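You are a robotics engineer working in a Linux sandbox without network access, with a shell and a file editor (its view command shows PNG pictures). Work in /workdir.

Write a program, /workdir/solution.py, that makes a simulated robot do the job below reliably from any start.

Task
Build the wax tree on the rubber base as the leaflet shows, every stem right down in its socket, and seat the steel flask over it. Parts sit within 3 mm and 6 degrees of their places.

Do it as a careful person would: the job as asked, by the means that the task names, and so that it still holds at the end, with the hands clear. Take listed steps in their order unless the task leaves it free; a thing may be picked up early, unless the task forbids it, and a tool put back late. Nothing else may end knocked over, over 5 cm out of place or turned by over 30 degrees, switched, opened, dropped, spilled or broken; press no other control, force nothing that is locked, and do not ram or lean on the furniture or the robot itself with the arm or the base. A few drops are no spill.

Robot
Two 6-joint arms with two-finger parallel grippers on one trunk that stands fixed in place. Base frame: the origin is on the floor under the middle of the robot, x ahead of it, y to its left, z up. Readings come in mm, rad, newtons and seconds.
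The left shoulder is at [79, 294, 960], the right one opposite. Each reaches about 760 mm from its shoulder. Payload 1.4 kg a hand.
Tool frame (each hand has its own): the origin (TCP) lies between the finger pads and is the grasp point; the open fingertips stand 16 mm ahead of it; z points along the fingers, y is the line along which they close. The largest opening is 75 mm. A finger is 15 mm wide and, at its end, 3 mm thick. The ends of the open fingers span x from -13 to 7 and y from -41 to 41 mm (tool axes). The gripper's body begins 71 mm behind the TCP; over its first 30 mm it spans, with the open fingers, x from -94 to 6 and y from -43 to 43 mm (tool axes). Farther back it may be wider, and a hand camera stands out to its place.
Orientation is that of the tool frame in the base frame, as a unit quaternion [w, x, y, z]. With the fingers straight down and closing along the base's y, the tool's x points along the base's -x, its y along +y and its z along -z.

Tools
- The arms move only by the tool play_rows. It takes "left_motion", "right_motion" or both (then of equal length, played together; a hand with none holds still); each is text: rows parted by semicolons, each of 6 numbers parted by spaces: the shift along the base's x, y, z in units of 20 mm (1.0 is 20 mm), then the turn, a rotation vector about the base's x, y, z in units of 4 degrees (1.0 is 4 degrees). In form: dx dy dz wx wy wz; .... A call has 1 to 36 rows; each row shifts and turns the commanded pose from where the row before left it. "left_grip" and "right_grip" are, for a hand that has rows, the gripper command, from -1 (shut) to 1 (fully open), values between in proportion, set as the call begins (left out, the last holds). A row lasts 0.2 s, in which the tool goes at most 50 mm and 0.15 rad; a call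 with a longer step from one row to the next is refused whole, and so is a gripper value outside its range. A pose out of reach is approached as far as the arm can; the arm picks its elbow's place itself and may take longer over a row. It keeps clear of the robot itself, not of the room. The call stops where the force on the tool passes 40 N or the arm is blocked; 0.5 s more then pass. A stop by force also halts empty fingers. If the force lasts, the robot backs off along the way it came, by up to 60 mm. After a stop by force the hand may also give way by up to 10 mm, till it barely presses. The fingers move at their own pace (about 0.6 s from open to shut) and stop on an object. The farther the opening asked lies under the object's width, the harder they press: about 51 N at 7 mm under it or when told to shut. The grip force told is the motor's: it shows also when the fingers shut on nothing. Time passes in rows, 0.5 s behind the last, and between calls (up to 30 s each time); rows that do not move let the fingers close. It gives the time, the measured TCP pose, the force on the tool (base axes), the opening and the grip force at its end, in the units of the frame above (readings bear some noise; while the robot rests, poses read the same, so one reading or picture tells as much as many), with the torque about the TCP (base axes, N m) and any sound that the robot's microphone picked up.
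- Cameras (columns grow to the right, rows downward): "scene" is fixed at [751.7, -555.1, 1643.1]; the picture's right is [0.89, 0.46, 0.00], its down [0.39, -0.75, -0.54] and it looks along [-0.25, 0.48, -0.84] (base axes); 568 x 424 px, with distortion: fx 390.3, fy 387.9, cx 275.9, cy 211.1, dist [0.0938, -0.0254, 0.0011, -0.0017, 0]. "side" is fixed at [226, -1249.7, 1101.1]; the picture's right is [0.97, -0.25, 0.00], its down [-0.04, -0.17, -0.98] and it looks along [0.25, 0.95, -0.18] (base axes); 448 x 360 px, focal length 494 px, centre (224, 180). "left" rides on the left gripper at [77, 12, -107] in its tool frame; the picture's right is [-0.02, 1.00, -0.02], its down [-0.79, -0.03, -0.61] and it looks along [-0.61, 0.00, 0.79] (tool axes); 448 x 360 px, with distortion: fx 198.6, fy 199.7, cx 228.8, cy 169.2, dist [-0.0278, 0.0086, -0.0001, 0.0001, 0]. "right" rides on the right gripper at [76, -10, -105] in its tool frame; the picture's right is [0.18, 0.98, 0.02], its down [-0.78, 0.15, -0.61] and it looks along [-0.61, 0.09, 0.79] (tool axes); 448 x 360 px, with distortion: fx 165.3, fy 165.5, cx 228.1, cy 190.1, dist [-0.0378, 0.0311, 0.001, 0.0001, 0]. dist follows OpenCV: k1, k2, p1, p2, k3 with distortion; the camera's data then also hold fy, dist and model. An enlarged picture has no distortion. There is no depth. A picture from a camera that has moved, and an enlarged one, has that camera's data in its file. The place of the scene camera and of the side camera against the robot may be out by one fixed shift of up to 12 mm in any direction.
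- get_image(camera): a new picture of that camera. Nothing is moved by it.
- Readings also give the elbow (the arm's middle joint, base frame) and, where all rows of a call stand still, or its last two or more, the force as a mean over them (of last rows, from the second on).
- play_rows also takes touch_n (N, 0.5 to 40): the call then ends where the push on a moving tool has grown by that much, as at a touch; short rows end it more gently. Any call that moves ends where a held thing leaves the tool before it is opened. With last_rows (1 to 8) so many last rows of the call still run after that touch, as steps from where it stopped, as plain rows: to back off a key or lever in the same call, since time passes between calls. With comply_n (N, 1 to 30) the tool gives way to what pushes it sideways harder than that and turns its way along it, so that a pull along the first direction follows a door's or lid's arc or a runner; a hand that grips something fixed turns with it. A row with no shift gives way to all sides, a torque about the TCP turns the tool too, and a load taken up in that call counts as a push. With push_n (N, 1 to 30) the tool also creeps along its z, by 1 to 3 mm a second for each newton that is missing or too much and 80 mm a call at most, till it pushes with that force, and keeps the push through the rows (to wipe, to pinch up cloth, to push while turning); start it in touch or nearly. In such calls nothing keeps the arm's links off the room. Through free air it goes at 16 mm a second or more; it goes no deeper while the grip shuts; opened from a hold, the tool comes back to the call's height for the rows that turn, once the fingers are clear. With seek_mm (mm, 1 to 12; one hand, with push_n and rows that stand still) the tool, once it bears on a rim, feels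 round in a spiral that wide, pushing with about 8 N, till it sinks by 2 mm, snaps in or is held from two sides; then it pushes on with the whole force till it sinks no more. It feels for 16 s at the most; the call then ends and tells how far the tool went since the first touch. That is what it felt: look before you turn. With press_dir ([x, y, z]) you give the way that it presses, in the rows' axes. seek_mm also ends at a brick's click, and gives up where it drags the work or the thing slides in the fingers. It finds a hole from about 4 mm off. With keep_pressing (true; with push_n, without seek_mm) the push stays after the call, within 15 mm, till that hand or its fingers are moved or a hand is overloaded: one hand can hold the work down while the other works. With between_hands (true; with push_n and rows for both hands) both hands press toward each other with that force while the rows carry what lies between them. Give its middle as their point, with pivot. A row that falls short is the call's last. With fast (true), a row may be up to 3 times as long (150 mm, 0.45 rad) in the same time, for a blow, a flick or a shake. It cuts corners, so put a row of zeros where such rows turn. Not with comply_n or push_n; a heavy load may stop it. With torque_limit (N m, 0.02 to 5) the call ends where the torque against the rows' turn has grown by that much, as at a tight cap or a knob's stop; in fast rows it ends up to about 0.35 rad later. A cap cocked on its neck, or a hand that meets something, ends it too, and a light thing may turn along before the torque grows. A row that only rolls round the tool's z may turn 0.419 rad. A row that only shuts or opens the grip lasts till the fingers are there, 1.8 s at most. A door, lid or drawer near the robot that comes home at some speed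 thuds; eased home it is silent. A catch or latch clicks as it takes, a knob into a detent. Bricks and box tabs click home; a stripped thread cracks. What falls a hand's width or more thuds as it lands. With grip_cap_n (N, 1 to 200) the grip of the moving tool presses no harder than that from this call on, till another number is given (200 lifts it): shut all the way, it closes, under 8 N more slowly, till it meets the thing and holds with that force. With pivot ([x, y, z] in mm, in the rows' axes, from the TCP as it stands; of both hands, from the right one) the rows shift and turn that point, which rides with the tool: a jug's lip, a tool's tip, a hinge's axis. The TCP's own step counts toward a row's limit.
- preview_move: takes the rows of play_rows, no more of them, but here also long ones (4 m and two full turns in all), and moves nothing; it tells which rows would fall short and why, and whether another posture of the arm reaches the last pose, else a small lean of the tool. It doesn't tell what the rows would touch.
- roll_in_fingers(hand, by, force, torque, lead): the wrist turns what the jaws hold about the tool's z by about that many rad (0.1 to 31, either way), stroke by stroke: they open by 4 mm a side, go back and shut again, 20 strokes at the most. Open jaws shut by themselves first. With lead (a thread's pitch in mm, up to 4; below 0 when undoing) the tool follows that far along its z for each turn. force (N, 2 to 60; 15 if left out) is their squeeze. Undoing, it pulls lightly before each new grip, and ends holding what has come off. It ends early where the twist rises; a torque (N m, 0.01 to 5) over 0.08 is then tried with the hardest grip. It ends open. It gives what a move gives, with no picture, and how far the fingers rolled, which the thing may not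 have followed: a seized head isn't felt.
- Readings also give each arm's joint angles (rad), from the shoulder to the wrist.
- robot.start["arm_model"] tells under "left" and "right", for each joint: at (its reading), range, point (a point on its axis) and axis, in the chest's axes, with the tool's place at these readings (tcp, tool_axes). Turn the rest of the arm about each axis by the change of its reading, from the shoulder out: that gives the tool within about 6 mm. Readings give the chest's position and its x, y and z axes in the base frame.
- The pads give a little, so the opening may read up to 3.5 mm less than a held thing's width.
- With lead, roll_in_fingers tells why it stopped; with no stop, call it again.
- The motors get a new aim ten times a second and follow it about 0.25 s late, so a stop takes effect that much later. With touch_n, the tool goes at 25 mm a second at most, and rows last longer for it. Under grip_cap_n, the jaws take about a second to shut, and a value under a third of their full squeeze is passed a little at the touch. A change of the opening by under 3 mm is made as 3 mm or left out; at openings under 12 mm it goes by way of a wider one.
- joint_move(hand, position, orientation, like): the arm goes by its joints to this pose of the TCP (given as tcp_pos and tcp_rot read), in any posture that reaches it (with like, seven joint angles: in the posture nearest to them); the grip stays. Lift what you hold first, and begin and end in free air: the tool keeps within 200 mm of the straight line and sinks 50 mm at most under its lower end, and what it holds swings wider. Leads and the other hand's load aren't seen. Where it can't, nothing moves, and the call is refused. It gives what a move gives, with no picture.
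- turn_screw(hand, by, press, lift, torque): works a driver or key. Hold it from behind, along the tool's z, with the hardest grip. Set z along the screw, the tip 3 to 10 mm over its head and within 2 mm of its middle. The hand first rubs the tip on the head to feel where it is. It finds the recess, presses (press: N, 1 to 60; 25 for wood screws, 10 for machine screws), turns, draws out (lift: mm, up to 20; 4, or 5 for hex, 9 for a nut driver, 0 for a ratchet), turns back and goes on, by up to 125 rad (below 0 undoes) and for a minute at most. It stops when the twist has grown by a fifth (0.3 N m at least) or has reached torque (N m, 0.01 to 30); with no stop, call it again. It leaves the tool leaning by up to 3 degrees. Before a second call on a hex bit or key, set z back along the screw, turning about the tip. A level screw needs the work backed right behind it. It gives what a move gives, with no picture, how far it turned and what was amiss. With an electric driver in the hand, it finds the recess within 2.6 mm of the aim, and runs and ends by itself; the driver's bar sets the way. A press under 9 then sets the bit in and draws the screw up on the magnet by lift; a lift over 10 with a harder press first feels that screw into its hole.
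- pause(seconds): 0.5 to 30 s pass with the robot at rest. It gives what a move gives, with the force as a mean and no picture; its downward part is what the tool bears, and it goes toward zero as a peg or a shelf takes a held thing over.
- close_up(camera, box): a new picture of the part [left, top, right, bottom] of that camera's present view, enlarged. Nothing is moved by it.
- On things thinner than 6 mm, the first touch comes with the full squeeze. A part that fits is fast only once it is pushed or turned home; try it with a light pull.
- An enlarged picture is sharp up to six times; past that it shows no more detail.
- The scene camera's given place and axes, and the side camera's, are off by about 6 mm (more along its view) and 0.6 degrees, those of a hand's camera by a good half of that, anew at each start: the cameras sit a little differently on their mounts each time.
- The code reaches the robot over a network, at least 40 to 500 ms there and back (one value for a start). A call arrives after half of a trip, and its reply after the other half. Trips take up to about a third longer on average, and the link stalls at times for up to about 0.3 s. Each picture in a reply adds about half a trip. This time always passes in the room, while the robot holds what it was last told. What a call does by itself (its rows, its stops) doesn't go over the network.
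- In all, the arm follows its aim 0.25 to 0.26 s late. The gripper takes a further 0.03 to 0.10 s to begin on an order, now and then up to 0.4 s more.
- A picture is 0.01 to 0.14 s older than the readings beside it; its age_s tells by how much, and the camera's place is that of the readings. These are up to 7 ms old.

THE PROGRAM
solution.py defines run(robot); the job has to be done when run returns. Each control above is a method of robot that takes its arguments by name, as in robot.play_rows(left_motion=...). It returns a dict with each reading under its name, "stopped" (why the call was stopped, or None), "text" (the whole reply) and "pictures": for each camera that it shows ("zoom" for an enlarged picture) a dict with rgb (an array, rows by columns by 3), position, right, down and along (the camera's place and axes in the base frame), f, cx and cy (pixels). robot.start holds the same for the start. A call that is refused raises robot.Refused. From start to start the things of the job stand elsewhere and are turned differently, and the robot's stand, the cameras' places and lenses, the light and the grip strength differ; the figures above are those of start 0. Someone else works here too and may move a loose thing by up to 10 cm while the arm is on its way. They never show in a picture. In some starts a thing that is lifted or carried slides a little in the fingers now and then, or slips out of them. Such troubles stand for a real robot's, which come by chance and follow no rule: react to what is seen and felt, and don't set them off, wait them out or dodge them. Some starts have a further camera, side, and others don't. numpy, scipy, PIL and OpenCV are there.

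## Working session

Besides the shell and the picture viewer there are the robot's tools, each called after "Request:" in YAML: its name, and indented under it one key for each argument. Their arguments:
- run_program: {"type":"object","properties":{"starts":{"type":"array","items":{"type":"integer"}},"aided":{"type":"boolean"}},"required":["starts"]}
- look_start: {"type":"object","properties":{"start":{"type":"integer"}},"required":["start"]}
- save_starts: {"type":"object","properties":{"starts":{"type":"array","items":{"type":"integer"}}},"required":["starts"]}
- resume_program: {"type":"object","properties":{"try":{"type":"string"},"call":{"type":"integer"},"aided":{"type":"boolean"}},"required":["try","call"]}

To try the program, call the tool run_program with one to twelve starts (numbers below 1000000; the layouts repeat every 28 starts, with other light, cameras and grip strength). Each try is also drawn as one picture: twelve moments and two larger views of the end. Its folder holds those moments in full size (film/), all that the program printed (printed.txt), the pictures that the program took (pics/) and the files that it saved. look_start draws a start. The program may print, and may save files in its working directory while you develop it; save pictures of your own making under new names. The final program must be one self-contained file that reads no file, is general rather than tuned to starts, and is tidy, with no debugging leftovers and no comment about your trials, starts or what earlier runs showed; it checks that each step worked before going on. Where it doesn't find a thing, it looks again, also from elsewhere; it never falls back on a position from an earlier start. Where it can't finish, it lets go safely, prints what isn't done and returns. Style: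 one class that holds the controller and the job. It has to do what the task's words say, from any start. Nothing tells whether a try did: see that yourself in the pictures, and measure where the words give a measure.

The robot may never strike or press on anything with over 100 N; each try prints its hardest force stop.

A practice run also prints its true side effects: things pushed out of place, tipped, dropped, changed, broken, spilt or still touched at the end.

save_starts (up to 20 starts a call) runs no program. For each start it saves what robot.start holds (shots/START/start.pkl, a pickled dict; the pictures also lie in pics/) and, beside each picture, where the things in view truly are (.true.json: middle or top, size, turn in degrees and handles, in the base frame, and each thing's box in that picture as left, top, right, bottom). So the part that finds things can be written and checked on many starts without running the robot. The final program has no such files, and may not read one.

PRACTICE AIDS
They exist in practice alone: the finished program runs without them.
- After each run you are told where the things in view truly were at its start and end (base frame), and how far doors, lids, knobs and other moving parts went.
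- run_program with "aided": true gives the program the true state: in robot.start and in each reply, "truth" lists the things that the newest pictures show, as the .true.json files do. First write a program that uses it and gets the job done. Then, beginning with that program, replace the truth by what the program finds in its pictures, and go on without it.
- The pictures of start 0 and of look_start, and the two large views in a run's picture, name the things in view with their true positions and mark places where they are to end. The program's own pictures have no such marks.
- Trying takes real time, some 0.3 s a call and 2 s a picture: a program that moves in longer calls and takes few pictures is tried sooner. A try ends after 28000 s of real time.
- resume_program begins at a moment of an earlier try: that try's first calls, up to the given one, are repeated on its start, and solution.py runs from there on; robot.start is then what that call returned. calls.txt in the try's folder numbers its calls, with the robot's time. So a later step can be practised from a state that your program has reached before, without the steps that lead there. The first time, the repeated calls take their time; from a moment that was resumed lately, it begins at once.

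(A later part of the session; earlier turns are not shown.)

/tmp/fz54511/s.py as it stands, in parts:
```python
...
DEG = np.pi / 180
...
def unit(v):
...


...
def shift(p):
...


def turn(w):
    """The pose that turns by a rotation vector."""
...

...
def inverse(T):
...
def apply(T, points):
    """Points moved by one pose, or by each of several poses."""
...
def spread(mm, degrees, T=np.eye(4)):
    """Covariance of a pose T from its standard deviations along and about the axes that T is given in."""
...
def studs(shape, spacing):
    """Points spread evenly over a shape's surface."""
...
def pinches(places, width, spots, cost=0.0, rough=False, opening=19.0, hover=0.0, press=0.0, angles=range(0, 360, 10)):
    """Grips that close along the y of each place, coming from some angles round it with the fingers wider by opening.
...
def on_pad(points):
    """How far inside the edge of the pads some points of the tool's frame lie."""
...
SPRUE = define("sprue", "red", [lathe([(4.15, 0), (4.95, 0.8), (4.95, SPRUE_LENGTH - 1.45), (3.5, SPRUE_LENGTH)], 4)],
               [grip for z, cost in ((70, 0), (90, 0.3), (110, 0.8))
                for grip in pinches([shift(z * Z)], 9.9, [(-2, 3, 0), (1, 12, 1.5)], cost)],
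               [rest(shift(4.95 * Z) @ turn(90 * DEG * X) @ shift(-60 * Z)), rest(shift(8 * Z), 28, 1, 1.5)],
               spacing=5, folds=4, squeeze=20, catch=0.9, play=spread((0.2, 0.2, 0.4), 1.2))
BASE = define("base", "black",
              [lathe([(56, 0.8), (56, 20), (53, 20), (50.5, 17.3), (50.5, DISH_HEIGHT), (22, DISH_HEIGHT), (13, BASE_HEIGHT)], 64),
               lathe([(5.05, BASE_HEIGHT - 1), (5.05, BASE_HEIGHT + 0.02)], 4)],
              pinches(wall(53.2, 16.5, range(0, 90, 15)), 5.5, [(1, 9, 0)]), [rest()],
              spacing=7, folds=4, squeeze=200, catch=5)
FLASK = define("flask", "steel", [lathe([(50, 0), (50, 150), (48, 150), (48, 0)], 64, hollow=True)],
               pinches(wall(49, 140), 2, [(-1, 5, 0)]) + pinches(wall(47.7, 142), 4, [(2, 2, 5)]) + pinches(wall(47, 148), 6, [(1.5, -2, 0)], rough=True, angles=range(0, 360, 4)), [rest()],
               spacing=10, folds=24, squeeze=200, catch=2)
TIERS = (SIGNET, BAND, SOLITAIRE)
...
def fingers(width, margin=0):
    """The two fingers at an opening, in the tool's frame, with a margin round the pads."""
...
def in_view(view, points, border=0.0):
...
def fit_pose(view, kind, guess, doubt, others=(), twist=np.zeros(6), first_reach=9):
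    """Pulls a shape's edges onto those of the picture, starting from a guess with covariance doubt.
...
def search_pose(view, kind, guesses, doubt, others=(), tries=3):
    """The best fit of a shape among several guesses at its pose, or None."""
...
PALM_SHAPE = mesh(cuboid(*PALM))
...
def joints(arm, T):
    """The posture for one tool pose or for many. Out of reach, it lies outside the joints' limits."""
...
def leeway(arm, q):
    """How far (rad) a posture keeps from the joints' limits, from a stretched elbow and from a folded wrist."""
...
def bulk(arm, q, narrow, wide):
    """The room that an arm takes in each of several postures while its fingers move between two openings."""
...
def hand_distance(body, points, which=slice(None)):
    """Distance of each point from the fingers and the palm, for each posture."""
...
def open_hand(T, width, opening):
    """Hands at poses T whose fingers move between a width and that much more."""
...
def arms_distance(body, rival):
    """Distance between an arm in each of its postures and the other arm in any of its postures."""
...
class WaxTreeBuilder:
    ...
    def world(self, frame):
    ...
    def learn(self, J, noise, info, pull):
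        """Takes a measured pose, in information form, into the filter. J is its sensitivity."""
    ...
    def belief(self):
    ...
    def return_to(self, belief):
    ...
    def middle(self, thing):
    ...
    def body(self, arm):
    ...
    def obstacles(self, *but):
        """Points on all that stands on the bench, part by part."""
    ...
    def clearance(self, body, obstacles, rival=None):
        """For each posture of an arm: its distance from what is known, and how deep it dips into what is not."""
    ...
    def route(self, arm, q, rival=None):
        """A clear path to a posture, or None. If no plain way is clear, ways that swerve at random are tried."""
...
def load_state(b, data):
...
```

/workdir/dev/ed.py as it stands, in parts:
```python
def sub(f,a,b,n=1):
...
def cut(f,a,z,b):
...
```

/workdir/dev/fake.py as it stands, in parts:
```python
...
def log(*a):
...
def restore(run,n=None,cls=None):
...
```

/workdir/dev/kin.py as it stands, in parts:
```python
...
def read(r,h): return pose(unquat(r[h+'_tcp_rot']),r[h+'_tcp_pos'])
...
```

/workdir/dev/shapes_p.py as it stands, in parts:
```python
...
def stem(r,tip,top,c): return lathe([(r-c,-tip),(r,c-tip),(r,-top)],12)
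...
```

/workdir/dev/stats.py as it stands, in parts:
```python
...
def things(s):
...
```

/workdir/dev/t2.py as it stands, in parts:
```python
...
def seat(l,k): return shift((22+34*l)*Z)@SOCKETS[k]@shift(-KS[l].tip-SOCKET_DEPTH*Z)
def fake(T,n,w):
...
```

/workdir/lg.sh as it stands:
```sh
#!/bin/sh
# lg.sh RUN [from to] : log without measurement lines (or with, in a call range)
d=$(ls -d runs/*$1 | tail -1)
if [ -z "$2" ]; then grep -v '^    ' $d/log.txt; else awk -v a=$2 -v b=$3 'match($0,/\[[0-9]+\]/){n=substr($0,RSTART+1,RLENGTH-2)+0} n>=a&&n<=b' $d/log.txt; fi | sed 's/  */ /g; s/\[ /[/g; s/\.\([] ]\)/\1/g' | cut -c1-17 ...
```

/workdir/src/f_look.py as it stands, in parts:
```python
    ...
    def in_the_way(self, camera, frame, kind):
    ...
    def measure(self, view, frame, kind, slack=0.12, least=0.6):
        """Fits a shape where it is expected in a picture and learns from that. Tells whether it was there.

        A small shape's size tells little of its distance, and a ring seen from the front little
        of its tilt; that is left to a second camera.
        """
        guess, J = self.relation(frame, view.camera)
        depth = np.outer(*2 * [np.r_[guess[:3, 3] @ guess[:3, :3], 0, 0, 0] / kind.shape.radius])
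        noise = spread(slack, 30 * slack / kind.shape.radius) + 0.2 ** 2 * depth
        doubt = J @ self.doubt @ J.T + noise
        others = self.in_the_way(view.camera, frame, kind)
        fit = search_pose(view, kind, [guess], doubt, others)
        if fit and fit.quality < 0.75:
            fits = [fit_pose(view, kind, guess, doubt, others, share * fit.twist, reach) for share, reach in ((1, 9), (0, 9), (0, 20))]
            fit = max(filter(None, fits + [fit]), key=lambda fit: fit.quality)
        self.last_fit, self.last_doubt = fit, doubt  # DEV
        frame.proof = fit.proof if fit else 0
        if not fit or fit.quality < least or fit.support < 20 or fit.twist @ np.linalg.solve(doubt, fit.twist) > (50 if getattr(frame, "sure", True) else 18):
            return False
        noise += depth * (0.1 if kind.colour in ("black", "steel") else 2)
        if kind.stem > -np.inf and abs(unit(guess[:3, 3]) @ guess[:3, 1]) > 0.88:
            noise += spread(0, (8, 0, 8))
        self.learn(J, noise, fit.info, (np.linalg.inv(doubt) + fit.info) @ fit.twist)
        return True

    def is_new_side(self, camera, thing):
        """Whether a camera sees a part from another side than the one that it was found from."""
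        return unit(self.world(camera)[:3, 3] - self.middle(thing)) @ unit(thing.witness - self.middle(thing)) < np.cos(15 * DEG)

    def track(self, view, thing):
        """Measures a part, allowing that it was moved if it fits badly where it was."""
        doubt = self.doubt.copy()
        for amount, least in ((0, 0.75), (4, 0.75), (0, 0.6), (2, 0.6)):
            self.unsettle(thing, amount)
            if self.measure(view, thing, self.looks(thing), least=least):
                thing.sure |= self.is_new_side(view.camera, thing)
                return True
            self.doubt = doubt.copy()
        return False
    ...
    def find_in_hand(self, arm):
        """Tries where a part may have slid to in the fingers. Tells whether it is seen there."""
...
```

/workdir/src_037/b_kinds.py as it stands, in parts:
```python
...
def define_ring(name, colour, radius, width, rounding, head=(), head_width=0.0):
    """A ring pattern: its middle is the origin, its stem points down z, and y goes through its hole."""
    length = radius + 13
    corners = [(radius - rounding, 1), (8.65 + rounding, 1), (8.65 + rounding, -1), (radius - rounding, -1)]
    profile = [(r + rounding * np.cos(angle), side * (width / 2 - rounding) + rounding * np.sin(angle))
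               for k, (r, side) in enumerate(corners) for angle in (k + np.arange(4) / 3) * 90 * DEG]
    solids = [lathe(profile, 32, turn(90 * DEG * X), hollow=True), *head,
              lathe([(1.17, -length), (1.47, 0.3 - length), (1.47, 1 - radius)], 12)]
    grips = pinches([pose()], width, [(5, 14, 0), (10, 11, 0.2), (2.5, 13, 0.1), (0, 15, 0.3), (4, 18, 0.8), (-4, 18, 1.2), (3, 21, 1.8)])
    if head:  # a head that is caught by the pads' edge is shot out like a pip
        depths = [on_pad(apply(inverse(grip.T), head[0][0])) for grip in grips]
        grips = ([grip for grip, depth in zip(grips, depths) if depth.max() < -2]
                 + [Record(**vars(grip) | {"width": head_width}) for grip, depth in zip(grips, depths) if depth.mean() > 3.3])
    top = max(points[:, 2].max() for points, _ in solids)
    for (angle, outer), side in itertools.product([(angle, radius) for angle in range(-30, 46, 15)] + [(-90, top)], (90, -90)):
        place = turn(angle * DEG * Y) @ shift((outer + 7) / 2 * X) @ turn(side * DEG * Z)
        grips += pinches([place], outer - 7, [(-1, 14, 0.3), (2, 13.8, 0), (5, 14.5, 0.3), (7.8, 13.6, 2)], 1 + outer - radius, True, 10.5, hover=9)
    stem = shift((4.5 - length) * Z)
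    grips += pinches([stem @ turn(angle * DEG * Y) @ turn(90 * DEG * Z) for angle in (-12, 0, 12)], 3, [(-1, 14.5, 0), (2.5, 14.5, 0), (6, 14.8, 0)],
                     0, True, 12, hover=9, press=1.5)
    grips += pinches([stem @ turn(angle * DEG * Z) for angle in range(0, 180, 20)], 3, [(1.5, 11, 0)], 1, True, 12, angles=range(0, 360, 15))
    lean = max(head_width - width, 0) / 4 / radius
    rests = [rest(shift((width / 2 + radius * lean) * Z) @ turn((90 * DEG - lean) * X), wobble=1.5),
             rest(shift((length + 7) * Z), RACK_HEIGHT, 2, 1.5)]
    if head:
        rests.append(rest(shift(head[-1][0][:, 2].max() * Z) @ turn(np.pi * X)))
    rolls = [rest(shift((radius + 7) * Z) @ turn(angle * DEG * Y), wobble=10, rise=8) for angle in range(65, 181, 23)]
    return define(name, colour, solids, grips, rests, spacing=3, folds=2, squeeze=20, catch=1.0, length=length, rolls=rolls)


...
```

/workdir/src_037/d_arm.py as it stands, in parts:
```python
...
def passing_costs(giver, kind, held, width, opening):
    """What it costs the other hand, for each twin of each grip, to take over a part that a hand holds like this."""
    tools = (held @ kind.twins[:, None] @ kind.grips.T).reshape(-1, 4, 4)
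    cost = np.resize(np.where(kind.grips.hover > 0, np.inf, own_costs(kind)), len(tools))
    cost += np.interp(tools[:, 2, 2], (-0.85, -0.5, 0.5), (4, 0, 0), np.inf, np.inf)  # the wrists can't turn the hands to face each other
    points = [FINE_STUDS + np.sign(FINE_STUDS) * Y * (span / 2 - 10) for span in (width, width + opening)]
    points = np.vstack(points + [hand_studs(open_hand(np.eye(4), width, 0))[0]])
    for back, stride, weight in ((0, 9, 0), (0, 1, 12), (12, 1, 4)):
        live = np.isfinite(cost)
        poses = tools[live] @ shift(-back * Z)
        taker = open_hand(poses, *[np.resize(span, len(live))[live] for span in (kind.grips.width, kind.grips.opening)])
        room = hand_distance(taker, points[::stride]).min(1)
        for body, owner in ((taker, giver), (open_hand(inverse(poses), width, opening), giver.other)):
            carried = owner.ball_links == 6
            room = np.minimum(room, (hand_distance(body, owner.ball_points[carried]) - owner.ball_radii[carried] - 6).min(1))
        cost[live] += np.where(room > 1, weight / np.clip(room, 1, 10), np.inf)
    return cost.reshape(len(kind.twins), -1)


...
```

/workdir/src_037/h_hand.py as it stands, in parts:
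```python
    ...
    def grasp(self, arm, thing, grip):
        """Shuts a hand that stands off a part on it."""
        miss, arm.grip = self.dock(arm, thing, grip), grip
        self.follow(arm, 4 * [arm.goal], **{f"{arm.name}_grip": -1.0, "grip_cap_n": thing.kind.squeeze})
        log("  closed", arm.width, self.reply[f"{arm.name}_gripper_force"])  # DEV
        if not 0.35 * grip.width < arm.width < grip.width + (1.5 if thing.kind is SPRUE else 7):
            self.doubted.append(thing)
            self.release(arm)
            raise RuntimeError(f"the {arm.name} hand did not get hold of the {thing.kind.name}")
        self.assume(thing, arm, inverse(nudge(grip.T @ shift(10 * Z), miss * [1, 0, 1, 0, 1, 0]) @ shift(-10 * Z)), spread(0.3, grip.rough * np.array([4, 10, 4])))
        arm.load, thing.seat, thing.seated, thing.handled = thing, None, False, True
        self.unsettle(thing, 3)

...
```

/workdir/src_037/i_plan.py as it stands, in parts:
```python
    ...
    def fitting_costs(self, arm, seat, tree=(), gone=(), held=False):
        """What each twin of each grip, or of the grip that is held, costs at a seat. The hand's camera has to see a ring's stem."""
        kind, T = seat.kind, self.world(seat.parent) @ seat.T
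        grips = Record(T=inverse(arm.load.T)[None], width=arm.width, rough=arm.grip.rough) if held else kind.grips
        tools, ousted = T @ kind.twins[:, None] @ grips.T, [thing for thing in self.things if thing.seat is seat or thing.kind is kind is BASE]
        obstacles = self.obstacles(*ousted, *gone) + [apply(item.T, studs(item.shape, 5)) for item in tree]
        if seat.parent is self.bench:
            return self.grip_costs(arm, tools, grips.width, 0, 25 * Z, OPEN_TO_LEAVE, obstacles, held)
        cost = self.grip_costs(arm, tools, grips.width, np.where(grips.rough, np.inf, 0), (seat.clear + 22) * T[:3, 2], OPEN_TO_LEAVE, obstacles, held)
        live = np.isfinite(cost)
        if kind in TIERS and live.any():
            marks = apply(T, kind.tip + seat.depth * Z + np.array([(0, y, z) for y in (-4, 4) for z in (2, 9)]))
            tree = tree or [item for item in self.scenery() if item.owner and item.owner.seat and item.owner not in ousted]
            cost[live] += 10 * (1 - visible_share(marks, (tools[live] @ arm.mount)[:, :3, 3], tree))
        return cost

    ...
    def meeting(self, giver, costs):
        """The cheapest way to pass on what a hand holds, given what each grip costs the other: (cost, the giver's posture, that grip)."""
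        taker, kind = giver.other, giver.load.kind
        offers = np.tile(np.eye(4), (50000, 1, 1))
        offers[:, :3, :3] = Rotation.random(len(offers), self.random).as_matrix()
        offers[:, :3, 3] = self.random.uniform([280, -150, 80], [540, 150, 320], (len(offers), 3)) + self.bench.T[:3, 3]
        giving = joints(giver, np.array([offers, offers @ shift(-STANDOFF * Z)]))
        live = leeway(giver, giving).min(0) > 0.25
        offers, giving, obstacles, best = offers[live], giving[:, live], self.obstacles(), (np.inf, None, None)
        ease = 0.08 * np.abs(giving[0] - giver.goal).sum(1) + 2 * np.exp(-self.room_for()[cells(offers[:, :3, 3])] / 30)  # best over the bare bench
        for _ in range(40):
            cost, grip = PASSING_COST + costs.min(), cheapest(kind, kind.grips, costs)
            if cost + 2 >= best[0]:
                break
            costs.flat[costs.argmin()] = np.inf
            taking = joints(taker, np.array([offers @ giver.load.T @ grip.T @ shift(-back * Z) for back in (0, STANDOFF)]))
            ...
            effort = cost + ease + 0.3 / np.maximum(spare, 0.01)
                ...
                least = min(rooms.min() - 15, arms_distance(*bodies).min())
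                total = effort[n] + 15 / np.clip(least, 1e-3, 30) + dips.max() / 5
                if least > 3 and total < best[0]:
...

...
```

```bash
cd /workdir; python3 dev/film.py 037_start57 4 0.6 501-505 510-511; cp v/a.png v/b.png; ./lg.sh 037_start48 100 216 | grep -v "^ \[" | cut -c1-120| tail -32;  python3 dev/film.py 037_start48 4 0.6 221-222 229-230 243-244 251-252; python3 -c "
import cv2,numpy as np
cv2.imwrite('v/a.png',np.vstack([cv2.imread('v/b.png'),cv2.imread('v/a.png')]))"
```

```text
/workdir/runs/037_start57 6
 bearings left 5 5
 bearings right 5 5
 bearings left 5 5
 bearings right 5 5
missing ['signet ring'] unsure []
 ck [175]
 hole 0.5140381209075487 -27.133751205159456
 ck [177]
site [410 54] 29 26 [375 25]
costs [6] [6]
PICK sprue [601 -92 797] right 9.9 [-0.9 0 -0.3 104.4 0 49.6] pitch 20
 turn 3.73 5 3.73 2.98
 dock [184] 0 [6.4 3.5 -36.7] [1 1 -0] F [0 0 2]
 dock [187] 0.0 [-0.4 -0.2 -0.2] [-0 -1 -0] F [-2 -0 0]
 closed 9.3 22.3
 in hand [-0.6 0.1 -0.1 0.6 -0.2 -0 ]
 ck [191]
 direct 1.6 passing inf
INSERT sprue right [0 0 1]
 fit [195] [-3.8 -1.9 37.3] [-0.8 0.5 0.4] F [-0 -0 1] lag [2.3 -0.3 -2.8]
 fit [198] [-0.3 0.6 15.4] [0 0.2 0.1] F [1 0 1] lag [2.4 0.5 0.7]
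 fit [201] [0.3 0.4 14.2] [0 0.1 0.2] F [1 -0 1] lag [-1.1 0.3 -0.2]
 fit [205] [-0.4 0.3 14.2] [0.1 2 0.5] F [-1 -0 0] lag [-4.9 0.2 1.7]
 fit [209] [-1.9 -0.5 14.6] [0.4 3.3 -5.8] F [-0 1 1] lag [-6.4 -0.4 1.8]
 fit [213] [-0.7 1 15.1] [0.3 0.2 2.5] F [0 0 0] lag [3.1 -0.1 0.2]
 fit [216] [-0.8 -0.2 16.9] [0.1 0.4 0.3] F [1 0 0] lag [1.3 -0.3 -0.2]
/workdir/runs/037_start48 8
```

View /workdir/v/a.png

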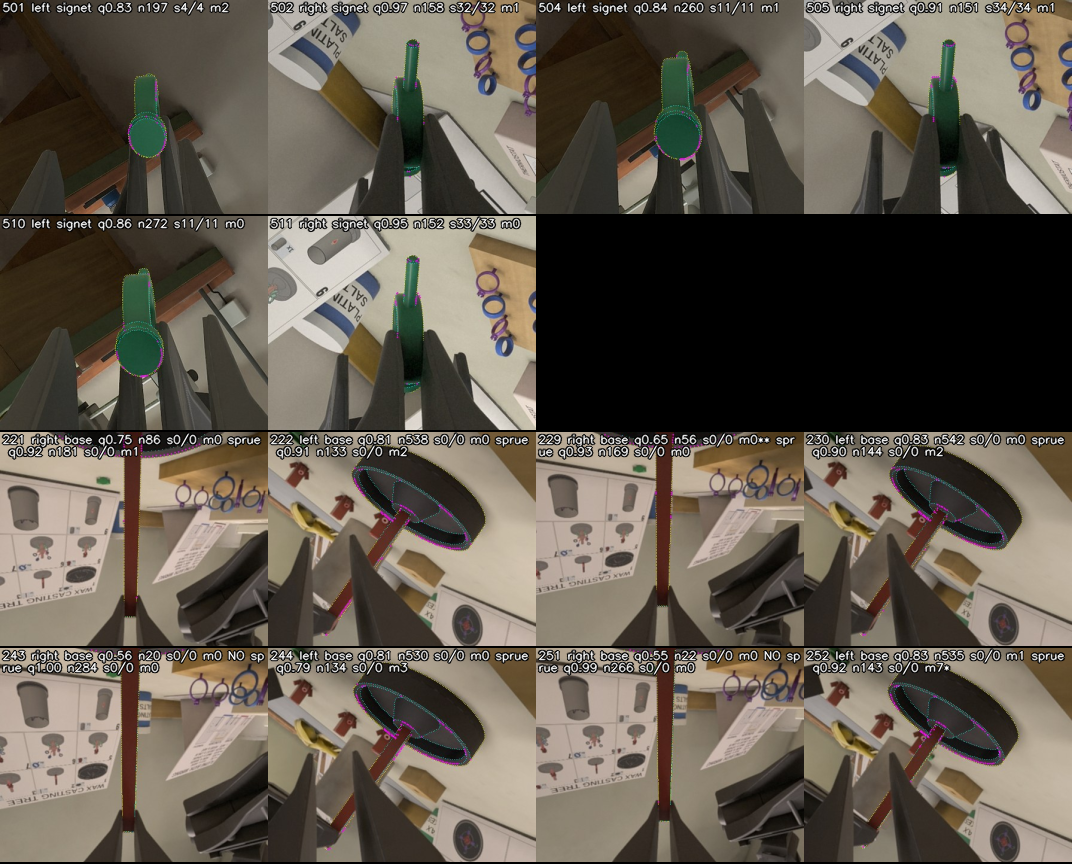

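```bash
cd /workdir; export OMP_NUM_THREADS=1 OPENBLAS_NUM_THREADS=1; cat > /tmp/t1.py <<'E'
exec(open('/workdir/dev/fake.py').read())
b=restore('037_start57',511); L,R=b.arms
rel=inverse(R.T)@L.T; print(rel.round(2), L.width,R.width, L.q.round(2), R.q.round(2), leeway(L,L.q), leeway(R,R.q))
def dense(a):
    return np.vstack([studs(fingers(a.width),3),studs(PALM_SHAPE,3)])
for A,B in((L,R),(R,L)):
    P=dense(B); d=hand_distance(bulk(A,A.q,A.width,A.width),apply(B.T,P))[0]; i=d.argmin(); print(A.name,d.min().round(1),P[i].round(),apply(inverse(A.T)@B.T,P[i]).round())
    bb=bulk(B,B.q,0,B.width); d=hand_distance(bulk(A,A.q,A.width,A.width),bb.balls[0])[0]-bb.radii; print(d.round()[14:])
print(arms_distance(b.body(L),b.body(R)), b.clearance(b.body(L),b.obstacles()), L.T[:3,3], L.T[:3,2],R.T[:3,2])
print(b.body(L).balls[0,13:19].round()); print([ (t.kind.name,b.middle(t).round()) for t in b.things[:3]], b.bench.T[2,3])
b=restore('037_start50',476); L,R=b.arms
E
python3 /tmp/t1.py; ./lg.sh 037_start50 471 476
```

```text
[[  0.15  -0.     0.99 -26.77]
 [  0.01  -1.    -0.    -0.19]
 [  0.99   0.01  -0.15  26.22]
 [  0.     0.     0.     1.  ]] 30.0 5.5 [-0.64 -1.03  1.31  0.26 -0.51  0.9 ] [ 0.26 -1.32  1.54  0.68  0.58 -1.35] 0.7948189284792426 0.709122916133044
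left 12.6 [-6.  6. 12.] [-11.  -7.  23.]
[113.  93.  88.  63. 135. 101. 105. 112. 120. 131.]
right 13.1 [ -3. -15.  15.] [-12.  15.  21.]
[118.  94.  82.  63. 139. 103. 107. 114. 123. 134.]
[44.54] (array([166.2]), array([0.])) [502.51 -89.31 970.47] [ 0.31 -0.84 -0.45] [ 0.37  0.66 -0.65]
[[ 381.   63. 1115.]
 [ 407.   45. 1096.]
 [ 432.   26. 1077.]
 [ 453.   10. 1120.]
 [ 445.   -9. 1059.]
 [ 514.   63.  961.]]
[('base', array([396.,   5., 757.])), ('flask', array([ 665., -173.,  821.])), ('sprue', array([396.,   5., 812.]))] 745.8971727286407
 [471] right signet q0.87 n73 s1/1 m2 [-2.5 1.4 1.1 -0 -0.1 -0.2]
 in hand [-0.6 -0.8 -1.5 -8.4 -0.8 -9.9]
 ck [471]
 direct inf passing 19.3
PASS 15.0 6 [472 93 834] 10.8 [0.2 -0 -1 -4 -0 18 ]
 [475] left signet q0.93 n454 s6/6 m12 [-0 1.6 2.8 0 0.6 -0.2]
 [476] right signet q0.91 n148 s15/24 m4 [-6 -4.1 5.8 -0.7 1.1 -0.3]
TROUBLE [476] no clear way for the right arm
 ck [476]
ASIDE signet ring 1.6618297686781092
Traceback (most recent call last):
 File "solution.py", line 2388, in run
 try: main(b)
 ~~~~^^^
 File "solution.py", line 2396, in main
 try: b.build()
 ~~~~~~~^^
 File "solution.py", line 2262, in build
 self.recover()
 ~~~~~~~~~~~~^^
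 File "solution.py", line 2216, in recover
 if arm.load and not self.find_in_hand(arm):
 ~~~~~~~~~~~~~~~~~^^^^^
 File "solution.py", line 1192, in find_in_hand
 axes = [Y] + arm.grip.rough * [X, Z, unit(X + Z), unit(X - Z)]
 ~~~~~~~~~~~~~~~^~~~~~~~~~~~~~~~~~~~~~~~~~~~~~~~~~
TypeError: can't multiply sequence by non-int of type 'numpy.bool'
```

```bash
cd /workdir; export OMP_NUM_THREADS=1 OPENBLAS_NUM_THREADS=1; cat > /tmp/t1.py <<'E'
exec(open('/workdir/dev/fake.py').read())
b=restore('037_start57',511); L,R=b.arms
ST,T=pickle.load(open('/workdir/runs/037_start57/tape.pkl','rb'))
for n in range(499,513):
    r=T[n-1][2]
    if 'left_ft_force' in r: print(n,[ (np.array(r[a.name+'_'+k])@a.T[:3,:3]).round(2) for a in b.arms for k in('ft_force','wrist_torque')])
b=restore('037_start50',476); L,R=b.arms
print(L.T[:3,3],R.T[:3,3],L.q.round(2),R.q.round(2),L.load.kind.name)
g=L.load.kind.grips; 
for tw in L.load.kind.twins:
  for k in range(len(g.T)):
    v=inverse(tw@g.T[k])[:3,2:].T.ravel()
    if np.allclose(v,[.17,0,-.98,-4,0,18],atol=.03):
        for back in (0,35):
            q=joints(R,b.world(L.load)@tw@g.T[k]@shift(-back*Z)); bd=bulk(R,q,30,30)
            print(back,q.round(2),leeway(R,q).round(2),arms_distance(bd,b.body(L)),b.clearance(bd,b.obstacles()),b.clearance(bd,b.obstacles(),b.body(L))[0], back and b.route(R,q,b.body(L)) is not None)
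print(b.clearance(b.body(R),b.obstacles(),b.body(L)))
E
python3 /tmp/t1.py
```

```text
499 [array([0.11, 2.38, 1.64]), array([ 0.08,  0.01, -0.04]), array([-0.83,  2.26, -1.26]), array([ 0.01, -0.01, -0.02])]
500 [array([-0.16,  0.54,  0.65]), array([ 0.02, -0.01, -0.04]), array([-1.9 ,  2.28, -0.96]), array([ 0.03, -0.01, -0.06])]
503 [array([ 1.24, -2.31, -4.22]), array([ 0.01, -0.25,  0.12]), array([ 0.05,  1.45, -2.12]), array([-0.08, -0.2 , -0.01])]
506 [array([ 1.28, -2.01, -5.73]), array([ 0.11, -0.44,  0.1 ]), array([ 3.21,  0.85, -3.42]), array([-0.08, -0.37, -0.04])]
509 [array([ 0.31, -3.13, -8.1 ]), array([ 0.09, -0.56,  0.13]), array([ 4.09,  0.62, -3.2 ]), array([-0.1 , -0.49, -0.01])]
512 [array([-0.78,  1.18,  1.95]), array([-0.04,  0.01,  0.  ]), array([-0.15,  1.94, -1.87]), array([ 0.  ,  0.05, -0.03])]
[467.24  91.59 835.2 ] [517.18  19.3  814.72] [-0.43 -0.66  0.84  1.33  0.04 -0.65] [ 0.35 -0.45  0.85  0.81  0.73  1.32] signet ring
0 [ 0.85 -0.88  1.93 -0.54 -0.4   1.82] 0.25 [7.87] (array([-13.6]), array([0.])) [-13.6] 0
35 [ 0.89 -1.    2.06 -0.55 -0.44  1.84] 0.23 [11.07] (array([-12.37]), array([0.])) [-12.37] False
0 [ 1.1  -0.64  1.34  0.1  -0.92 -1.02] 0.33 [6.52] (array([29.61]), array([0.])) [6.52] 0
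35 [ 1.16 -0.72  1.41  0.18 -0.96 -0.94] 0.29 [5.85] (array([33.79]), array([0.])) [5.85] False
(array([51.61]), array([0.]))
```

```bash
cd /workdir; export OMP_NUM_THREADS=1 OPENBLAS_NUM_THREADS=1; cat dev/fake.py | head -30; cat > /tmp/t1.py <<'E'
exec(open('/workdir/dev/fake.py').read())
out=[]
for d in sorted(glob.glob('/workdir/runs/03[57]_start*')):
    t=open(d+'/log.txt').read()
    import re
    b=None
    for m in re.finditer(r'ck \[(\d+)\]\n[^\n]*\nPASS ([^\n]*)\n(.*?)(?=  ck \[(\d+)\])',t,re.S):
        if 'TROUBLE' in m[3]: continue
        if b is None: b=restore(d.split('/')[-1],int(m[1]))
        H=[]
        for n in (m[1],m[4]):
            load_state(b,open(f'{d}/ck/{n}.pkl','rb').read()); a=[a for a in b.arms if a.load][0]; H.append((a.load.T,a.width))
        rel=H[0][0]@inverse(H[1][0]); ds=[]
        for T,w0,w1 in((rel,H[0][1],H[1][1]),(inverse(rel),H[1][1],H[0][1])):
            P=np.vstack([studs(fingers(w0),5),studs(PALM_SHAPE,5)]); P=P[P[:,2]<-40]
            dd=hand_distance(open_hand(T[None],w1,19),P)[0]; ds.append((dd.min(),P[dd.argmin()].round()))
        out.append((*min(ds,key=lambda x:x[0]),rel[2,2].round(2),rel[1,1].round(2),d[-11:],m[1]))
out.sort(key=lambda x:x[0]); print(len(out),np.round([o[0] for o in out]))
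for o in out[:8]: print(*o)
E
python3 /tmp/t1.py
```

```text
# offline builder with ideal perception, from surveyed states
exec(open('/workdir/dev/lib.py').read())
import glob,traceback
def log(*a):
    if VERB: print(*a,flush=True)
VERB=0
exec(compile(''.join(open(f).read() for f in sorted(glob.glob('/workdir/src/[e-y]_*.py'))),'cls','exec'))
def thaw(d,cls=WaxTreeBuilder):
    S,W=pickle.load(open(d+'/state.pkl','rb')); st=pickle.load(open(d+'/tape.pkl','rb'))[0]
    b=cls(Record(start=st,n=0,Refused=KeyError)); b.doubt=S['doubt']
    for f,s in zip(b.frames,S['frames']):
        for k,v in s.items(): setattr(f,k,(None if v is None else b.frames[v]) if k=='parent' else f.kind.rests[1 if f.kind is SPRUE else v] if k=='rest' else v if v.ndim else v.item())
    for a in b.arms: b.refresh(a)
    b.surveyed=True
    for t in b.things: t.sure, t.witness = t.found, np.zeros(3)
    for name,rgb,f,c,T,_ in W:
        cam=Record(parent=b.bench,T=T,slot=slice(0,6),motion=np.eye(6))
        b.chart(Record(image=cv2.GaussianBlur(cv2.resize(rgb,None,fx=2,fy=2).astype(np.float32),(0,0),.7),f=f,centre=c,size=2*np.array(rgb.shape[1::-1]),camera=cam))
    return b
def mapim(b):
    im=cv2.applyColorMap((255*np.sqrt(b.clutter/360)).astype(np.uint8),cv2.COLORMAP_JET); im[b.bare>0]=140; im[b.bare>1]=210; im=cv2.resize(im,None,fx=2,fy=2,interpolation=0)
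    for t in b.known():
        i,j=cells(b.surface(t)); im[2*i,2*j]={'red':(0,0,255),'green':(0,120,0)}.get(t.kind.colour,(0,0,0))
    return im[::-1,::-1][20:,40:-40].copy()
class Fake(WaxTreeBuilder):
    reply={'left_gripper_force':0,'right_gripper_force':0}
    def play(s,arm,aims,**k):
        s.robot.n+=1; s.rows=getattr(s,'rows',0)+len(aims); arm.errors*=0; arm.trim=np.zeros(6); arm.read=np.array(arm.goal); s.refresh(arm)
        if leeway(arm,arm.goal)<-.03: log('LIMIT',arm.name,arm.goal)
        g=k.get(arm.name+'_grip')
82 [24. 26. 29. 30. 30. 30. 30. 31. 31. 31. 32. 32. 32. 32. 32. 34. 35. 35. 35. 36. 36. 36. 36. 37. 37. 37. 37. 37. 38. 38. 38. 38. 39. 39. 40. 40. 40. 40. 41. 41. 41. 42. 42. 42. 42. 42. 43. 43. 43.
 43. 44. 44. 45. 45. 45. 45. 45. 46. 46. 47. 48. 48. 48. 48. 49. 49. 51. 52. 52. 53. 53. 53. 54. 54. 54. 54. 54. 54. 55. 55. 56. 57.]
24.470933482542797 [  7. -22. -42.] 0.03 0.0 037_start44 530
26.159703947300034 [  7.  22. -42.] 0.39 0.02 037_start50 409
29.13071722673974 [  7. -10. -43.] 0.4 -0.03 037_start49 400
29.683056573121515 [-49.  -3. -41.] 0.07 0.04 037_start57 386
30.033900772174082 [  7.  10. -43.] 0.48 -0.03 035_start54 457
30.045343075307116 [  7.  22. -42.] 0.46 -0.05 035_start50 494
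30.229894396820963 [  7. -22. -42.] -0.08 -0.0 037_start57 473
30.54111479417397 [-49.   3. -41.] 0.04 0.05 037_start55 318
```

```bash
cd /workdir; export OMP_NUM_THREADS=1 OPENBLAS_NUM_THREADS=1; cat > /tmp/e1.py <<'E'
exec(open('/workdir/dev/ed.py').read())
sub('h','grip.width + (1.5 if thing.kind is SPRUE else 7):','grip.width + (7 if grip.rough or thing.kind in (BASE, FLASK) else 0.5):')
sub('d','''    for back, stride, weight in ((0, 9, 0), (0, 1, 12), (12, 1, 4)):''','''    margins = np.interp(points[:, 2], (-50, -30), (16, 0))
    for back, stride, weight in ((0, 9, 0), (0, 1, 12), (12, 1, 4)):''')
sub('d','room = hand_distance(taker, points[::stride]).min(1)','room = (hand_distance(taker, points[::stride]) - margins[::stride]).min(1)')
cut('f','        others = self.in_the_way(view.camera, frame, kind)\n        fit = search_pose(view, kind, [guess]','    def is_new_side','''        noise += depth * (0.1 if kind.colour in ("black", "steel") else 2)
        if kind.stem > -np.inf and abs(unit(guess[:3, 3]) @ guess[:3, 1]) > 0.88:
            noise += spread(0, (8, 0, 8))
        others, before = self.in_the_way(view.camera, frame, kind), self.belief()
        fit = search_pose(view, kind, [guess], doubt, others)
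        if fit and fit.quality < 0.75:
            self.learn(J, noise, fit.info, (np.linalg.inv(doubt) + fit.info) @ fit.twist)
            moved = self.in_the_way(view.camera, frame, kind)  # what hides the shape may be off along with it
            self.return_to(before)
            fits = [fit_pose(view, kind, guess, doubt, *start) for start in ((moved, fit.twist), (others, 0 * fit.twist), (others, 0 * fit.twist, 20))]
            fit = max(filter(None, fits + [fit]), key=lambda fit: fit.quality)
        self.last_fit, self.last_doubt = fit, doubt  # DEV
        frame.proof = fit.proof if fit else 0
        if not fit or fit.quality < least or fit.support < 20 or fit.twist @ np.linalg.solve(doubt, fit.twist) > (50 if getattr(frame, "sure", True) else 18):
            return False
        self.learn(J, noise, fit.info, (np.linalg.inv(doubt) + fit.info) @ fit.twist)
        return True

''')
sub('i','''        if kind in TIERS and live.any():
            marks = apply(T, kind.tip + seat.depth * Z + np.array([(0, y, z) for y in (-4, 4) for z in (2, 9)]))''','''        if kind is not FLASK:
            cost += 10 * ~in_view(arm.camera.lens, apply(inverse(tools @ arm.mount) @ T, [kind.tip - 15 * Z]), 0.02)[..., 0]
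        if kind in TIERS and live.any():
            marks = apply(T, kind.tip + seat.depth * Z + np.array([(0, y, z) for y in (-4, 4) for z in (2, 9)]))''')
sub('i',"The hand's camera has to see a ring's stem.","The hand's camera should see the part's tip.")
sub('i','15 / np.clip(least, 1e-3, 30)','25 / np.clip(least, 1e-3, 30)')
sub('j','''            if arm.load and not self.find_in_hand(arm):''','''            if arm.load and (arm.width < 0.7 or not self.find_in_hand(arm)):''')
E
python3 /tmp/e1.py; cat dev/ed.py; python3 dev/replay.py 037_start53 250; cat runs/r037_s53r/log.txt | cut -c1-120; ./lg.sh 037_start49 270 370 | grep -v "^ \["| cut -c1-110;  ./lg.sh 037_start49 525 550 | grep -v "^ \["| cut -c1-110
```

```text
def sub(f,a,b,n=1):
    f=f if '/' in f else __import__('glob').glob(f'/workdir/src/{f}_*.py')[0]
    s=open(f).read(); assert a in s,(f,a); assert n==0 or s.count(a)==1,('many',a); open(f,'w').write(s.replace(a,b))
def cut(f,a,z,b):
    f=f if '/' in f else __import__('glob').glob(f'/workdir/src/{f}_*.py')[0]
    s=open(f).read(); i=s.index(a); j=s.index(z,i+1) if z else len(s); open(f,'w').write(s[:i]+b+s[j:])
  ck [248]
 in hand [-1.1 -0.1 1.1 -1.5 -0.2 0.6]
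 ck [271]
 direct 1.6 passing inf
INSERT signet ring right [-0.53 0.22 0.82]
 fit [277] [7.8 -0.7 26 ] [-1 -0.1 -0.2] F [1 0 1] lag [-6.7 -0.7 3.7]
 fit [280] [-1.4 -0.5 9.5] [0 -0.9 -0.9] F [-1 1 1] lag [2 -0.8 -0.5]
 fit [283] [-0 0.4 9 ] [0.2 -0.2 -0.2] F [-1 0 1] lag [0.3 0.3 0.4]
 fit [286] [0.4 0.1 1.8] [1.3 -1 -2.2] F [0 -0 1] lag [-0.4 0.7 0.5]
 fit [289] [-0 -0.2 -0 ] [-1.8 0.2 1.9] F [-0 2 0] lag [0.6 -1.1 -1.9]
 fit [294] [-0.2 -0.1 0.2] [-1.6 4.9 3.1] F [0 -0 -1] lag [0.7 1 1 ]
TROUBLE [294] the signet ring sits badly
 ck [294]
costs [6] [7 6 6 15]
PICK signet ring [363 53 774] right 10.8 [-0.3 0 -0.9 5 0 14 ] pitch 70
 dock [299] 0 [-1.8 2.3 -32.2] [-0 -0 0] F [0 3 -1]
 dock [302] 0.0 [0.7 -0.7 -0.5] [-0 1 -0] F [-0 1 0]
 closed 9.4 30.9
 in hand [0.8 -0.2 0.3 -1.7 -0.1 5.3]
 ck [306]
 direct 3.9 passing inf
INSERT signet ring right [-0.25 -0.51 0.82]
 fit [311] [-4 3.9 34 ] [0.7 0.3 -0.6] F [0 1 1] lag [2.1 3.7 -4.1]
 fit [314] [1 -4 9.4] [-1.2 0.1 0.5] F [-1 -1 1] lag [-1 -3.6 0.7]
 fit [317] [0.8 -3.2 10 ] [-0.2 -0.1 0.5] F [-1 -1 1] lag [-1.2 -2.4 -0.3]
 fit [320] [0.7 -0.4 8.2] [0.2 -0.1 -0.2] F [-2 -0 1] lag [-0.2 -0.5 1.4]
 fit [323] [0.2 0.7 2.5] [-0.5 -0.6 -1.6] F [0 -2 1] lag [0.7 0.1 0.7]
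 fit [326] [0.7 0.5 -0.1] [0.5 -0.8 0.5] F [-2 -4 3] lag [-1.5 0.6 -0.7]
 fit [331] [1 0.3 0.2] [0.3 -6.7 -1 ] F [2 1 -3] lag [2 1.3 0.5]
 ck [331]
costs [19 15 49] [17 15 22]
PICK signet ring [275 106 733] right 3.0 [-0.9 0 0.3 -12.7 0 21.6] pitch 64
 turn 3.85 0 3.85 1.67
 dock [339] 0 [4.9 4.1 -32.9] [0 0 0] F [0 0 2]
 dock [342] 9.0 [1.1 -4.3 -0.1] [0 1 1] F [1 1 1]
 dock [345] 9.0 [0.8 -2.6 0.4] [-0 0 -0] F [-0 -1 1]
 dock [348] 9.0 [-0.7 0.8 0.5] [-1 -0 -0] F [0 -0 0]
 dock [351] 0 [-3.5 0.8 -2.3] [0 -1 -0] F [-0 -1 2]
 dock [354] 9.0 [-2.1 -1.5 0.1] [-0 -0 1] F [0 1 1]
 dock [357] 0 [-3.9 -2 -2.3] [-3 0 0] F [1 -1 4]
 dock [360] 9.0 [0.4 -0 0.1] [1 -1 -2] F [0 -1 1]
 dock [363] 0 [-2.1 0.7 -2.3] [1 -1 -1] F [-0 -0 2]
 closed 0.4 1.6
TROUBLE [367] the right hand did not get hold of the signet ring
 ck [367]
SEARCH signet ring
 dock [533] 0 [6.4 0.1 -32.9] [0 0 -1] F [-0 -0 1]
 dock [536] 9.0 [-0.8 -6.2 1 ] [1 0 1] F [-1 -1 0]
 dock [539] 9.0 [-1.5 -0.8 -0.8] [0 -0 1] F [0 0 1]
 dock [542] 0 [-2.1 -0.6 -1 ] [-1 -0 0] F [-1 -0 4]
 closed 0.0 17.1
TROUBLE [546] the right hand did not get hold of the signet ring
 ck [546]
SEARCH signet ring
 bearings left 4 4Traceback (most recent call last):
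  File "/workdir/dev/replay.py", line 26, in <module>
    b.next_step()
    ~~~~~~~~~~~^^
  File "src", line 2250, in next_step
  File "src", line 2202, in deliver
  File "src", line 1911, in seat_costs
  File "src", line 1893, in fitting_costs
  File "src", line 54, in apply
ValueError: operands could not be broadcast together with shapes (2,2713,1,3) (2,1,3,4) 
```

```bash
cd /workdir; sed -n 1,75p src/a_geom.py; ./lg.sh 037_start49 520 533 | grep PICK; python3 dev/film.py 037_start49 4 0.6 350-351 362-363 538-542
```

```text
import contextlib
import copy
import functools
import itertools
import types

import cv2
import numpy as np
from scipy.linalg import block_diag
from scipy.optimize import linear_sum_assignment
from scipy.spatial import ConvexHull, KDTree
from scipy.spatial.transform import Rotation

DEG = np.pi / 180
X, Y, Z = np.eye(3)
Record = type("Record", (types.SimpleNamespace,), {"__eq__": object.__eq__, "__hash__": object.__hash__})


# ---------------------------------------------------------------- rigid motions

def unit(v):
    return v / np.maximum(np.linalg.norm(v, axis=-1, keepdims=True), 1e-12)


def skew(v):
    return np.array([[0, -v[2], v[1]], [v[2], 0, -v[0]], [-v[1], v[0], 0]])


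def pose(R=np.eye(3), p=(0, 0, 0)):
    T = np.eye(4)
    T[:3, :3], T[:3, 3] = R, p
    return T


def shift(p):
    return pose(p=p)


def turn(w):
    """The pose that turns by a rotation vector."""
    return pose(cv2.Rodrigues(np.array(w, float))[0])


def rotvec(T):
    return Rotation.from_matrix(T[..., :3, :3]).as_rotvec()


def inverse(T):
    return np.linalg.inv(T)


def apply(T, points):
    """Points moved by one pose, or by each of several poses."""
    return np.asarray(points) @ np.swapaxes(T[..., :3, :3], -1, -2) + (T[:3, 3] if T.ndim == 2 else T[:, None, :3, 3])


def nudge(T, twist):
    """T moved by a small shift and turn that are given in its own axes."""
    return T @ shift(twist[:3]) @ turn(twist[3:])


def difference(A, B):
    """The nudge that takes A to B."""
    T = inverse(A) @ B
    return np.r_[T[:3, 3], rotvec(T)]


def adjoint(T):
    R = T[:3, :3]
    return np.block([[R, skew(T[:3, 3]) @ R], [np.zeros((3, 3)), R]])


def between(A, B, share):
    """The pose that lies this share of the straight way from A to B."""
    R = turn(share * rotvec(B @ inverse(A)))[:3, :3] @ A[:3, :3]
PICK signet ring [275 110 733] right 3.0 [-0.9 0 0.3 -12.7 0 21.6] pitch 64
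/workdir/runs/037_start49 8
```

View /workdir/v/a.png

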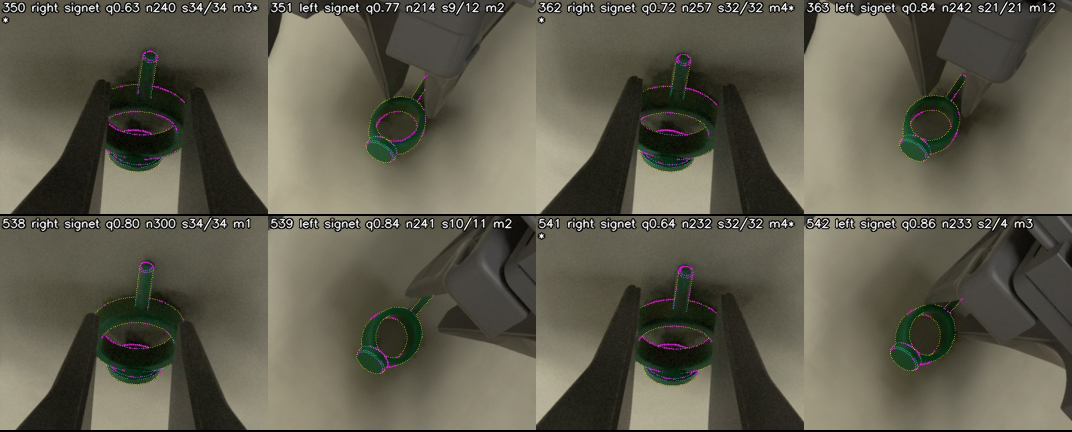

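```bash
cd /workdir; cat > /tmp/t2.py <<'E'
import glob,re,collections,numpy as np
S=collections.defaultdict(list)
for f in sorted(glob.glob('runs/03[0-9]_*/log.txt')):
    cur=None
    for l in open(f):
        if l.startswith(('PICK','PASS','DRAW')):
            m=re.match(r'PICK signet ring \[.*?\] (\w+) ([\d.]+) \[(.*?)\] pitch (\d+)',l); cur=m; nd=0
        elif l.startswith('  dock') : last=l.strip(); nd+=1
        elif l.startswith('  closed') and cur:
            g=np.array(cur[3].split(),float); w=float(l.split()[1])
            if float(cur[2])==3:
                pl=g[3:]-g[:3]/np.linalg.norm(g[:3])*19.95; key=(3,np.sign(g[0]),min((-1,2.5,6),key=lambda x:abs(x-pl[0])))
            else: key=(float(cur[2]),)
            S[key].append((w,nd))
            if w<1.2 or w>float(cur[2])+1: print(f[5:16],w,re.sub(' +',' ',cur[0][17:]),re.sub(' +',' ',last))
            cur=None
for k in sorted(S): print(k,len(S[k]),np.mean([w<1.2 for w,_ in S[k]]).round(2),np.mean([n for _,n in S[k]]).round(1))
E
python3 /tmp/t2.py
```

```text
035_start48 0.0 [246. 335. 732.] left 3.0 [ 1. 0.2 0.2 25.2 4.1 18.2] pitch 74 dock [795] 0 [ 0.1 1.5 -4.4] [-0. -0. 0.] F [-1. -0. 8.]
035_start51 0.0 [297. 48. 740.] right 3.0 [ 1. -0. -0.2 25.6 -0. 11.3] pitch 86 dock [306] 0 [-0.4 -0.2 -3.8] [ 0. -0. 1.] F [-1. 0. 3.]
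035_start51 6.2 [349. 39. 741.] right 4.4 [ 0.9 -0. -0.3 2. 9.2 13.8] pitch 76 dock [457] 0 [ 0.1 0.3 -0.9] [ 0. -0. 0.] F [1. 1. 2.]
037_start49 0.4 [275. 106. 733.] right 3.0 [ -0.9 0. 0.3 -12.7 0. 21.6] pitch 64 dock [363] 0 [-2.1 0.7 -2.3] [ 1. -1. -1.] F [-0. -0. 2.]
037_start49 0.0 [275. 110. 733.] right 3.0 [ -0.9 0. 0.3 -12.7 0. 21.6] pitch 64 dock [542] 0 [-2.1 -0.6 -1. ] [-1. -0. 0.] F [-1. -0. 4.]
(3, np.float64(-1.0), -1) 10 0.0 3.8
(3, np.float64(-1.0), 2.5) 3 0.0 6.0
(3, np.float64(-1.0), 6) 27 0.07 4.1
(3, np.float64(1.0), -1) 1 0.0 5.0
(3, np.float64(1.0), 2.5) 3 0.0 4.0
(3, np.float64(1.0), 6) 79 0.03 3.8
(4.4,) 16 0.0 4.4
(6.1,) 1 0.0 3.0
(10.8,) 1 0.0 2.0
```

```bash
cd /workdir; export OMP_NUM_THREADS=1 OPENBLAS_NUM_THREADS=1; grep -h -A0 "  dock \[[0-9]*\] 0 \|  closed [012]\.[0-9] " runs/03[0-9]_*/log.txt | grep -B1 "closed" | grep dock | sed 's/.*\] 0 \[//; s/\].*//' | python3 -c "
import sys,numpy as np
a=np.loadtxt(sys.stdin); print(len(a)); print(np.sort(a[:,2])[:25]); print(np.percentile(a,[2,10,50,90,98],axis=0))"
cat > /tmp/e1.py <<'E'
exec(open('/workdir/dev/ed.py').read())
sub('i','apply(inverse(tools @ arm.mount) @ T, [kind.tip - 15 * Z]), 0.02)[..., 0]','(inverse(tools @ arm.mount) @ T @ shift(kind.tip - 15 * Z))[..., :3, 3], 0.02)')
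cut('b','    grips += pinches([stem @ turn(angle * DEG * Y)','    grips += pinches([stem @ turn(angle * DEG * Z)','''    for grip in pinches([stem @ turn(angle * DEG * Y) @ turn(90 * DEG * Z) for angle in (-12, 0, 12)], 3, [(-1, 14.5, 0), (2.5, 14.5, 0), (6, 14.8, 0)],
                        0, True, 12, hover=9, press=1.5):
        grip.T = shift(-np.clip(3.5 + on_pad(apply(inverse(grip.T), solids[0][0])).max(), 0, 2.5) * Z) @ grip.T  # keeps the pads off the ring
        grips.append(grip)
''')
E
python3 /tmp/e1.py;  python3 dev/replay.py 037_start53 250; cat runs/r037_s53r/log.txt | cut -c1-120
```

```text
142
[-4.5 -4.4 -3.8 -3.8 -3.6 -3.6 -3.4 -3.1 -3.1 -2.9 -2.9 -2.9 -2.6 -2.4
 -2.3 -2.3 -2.3 -2.3 -2.2 -2.2 -2.2 -2.1 -2.1 -2.  -2. ]
[[-2.336 -1.718 -3.8  ]
 [-1.6   -1.29  -2.3  ]
 [-0.3    0.    -0.6  ]
 [ 0.7    1.2    1.   ]
 [ 1.     1.736  1.518]]
/workdir/runs/r037_s53r
  ck [248]
  direct inf passing 20.7
PASS 16.2 9 [ 406. -115.  923.] 10.8 [ 0.2  0.  -1.  -4.   0.  18. ]
      [253] right signet q0.89 n415 s3/4 m6 [ 0.1 -0.3 -0.5 -0.2 -0.5  0.4]
      [254] left signet q0.90 n274 s0/2 m3 [-0.8 -7.4 -1.  -0.5 -0.7  0.2]
TROUBLE off tape 256
```

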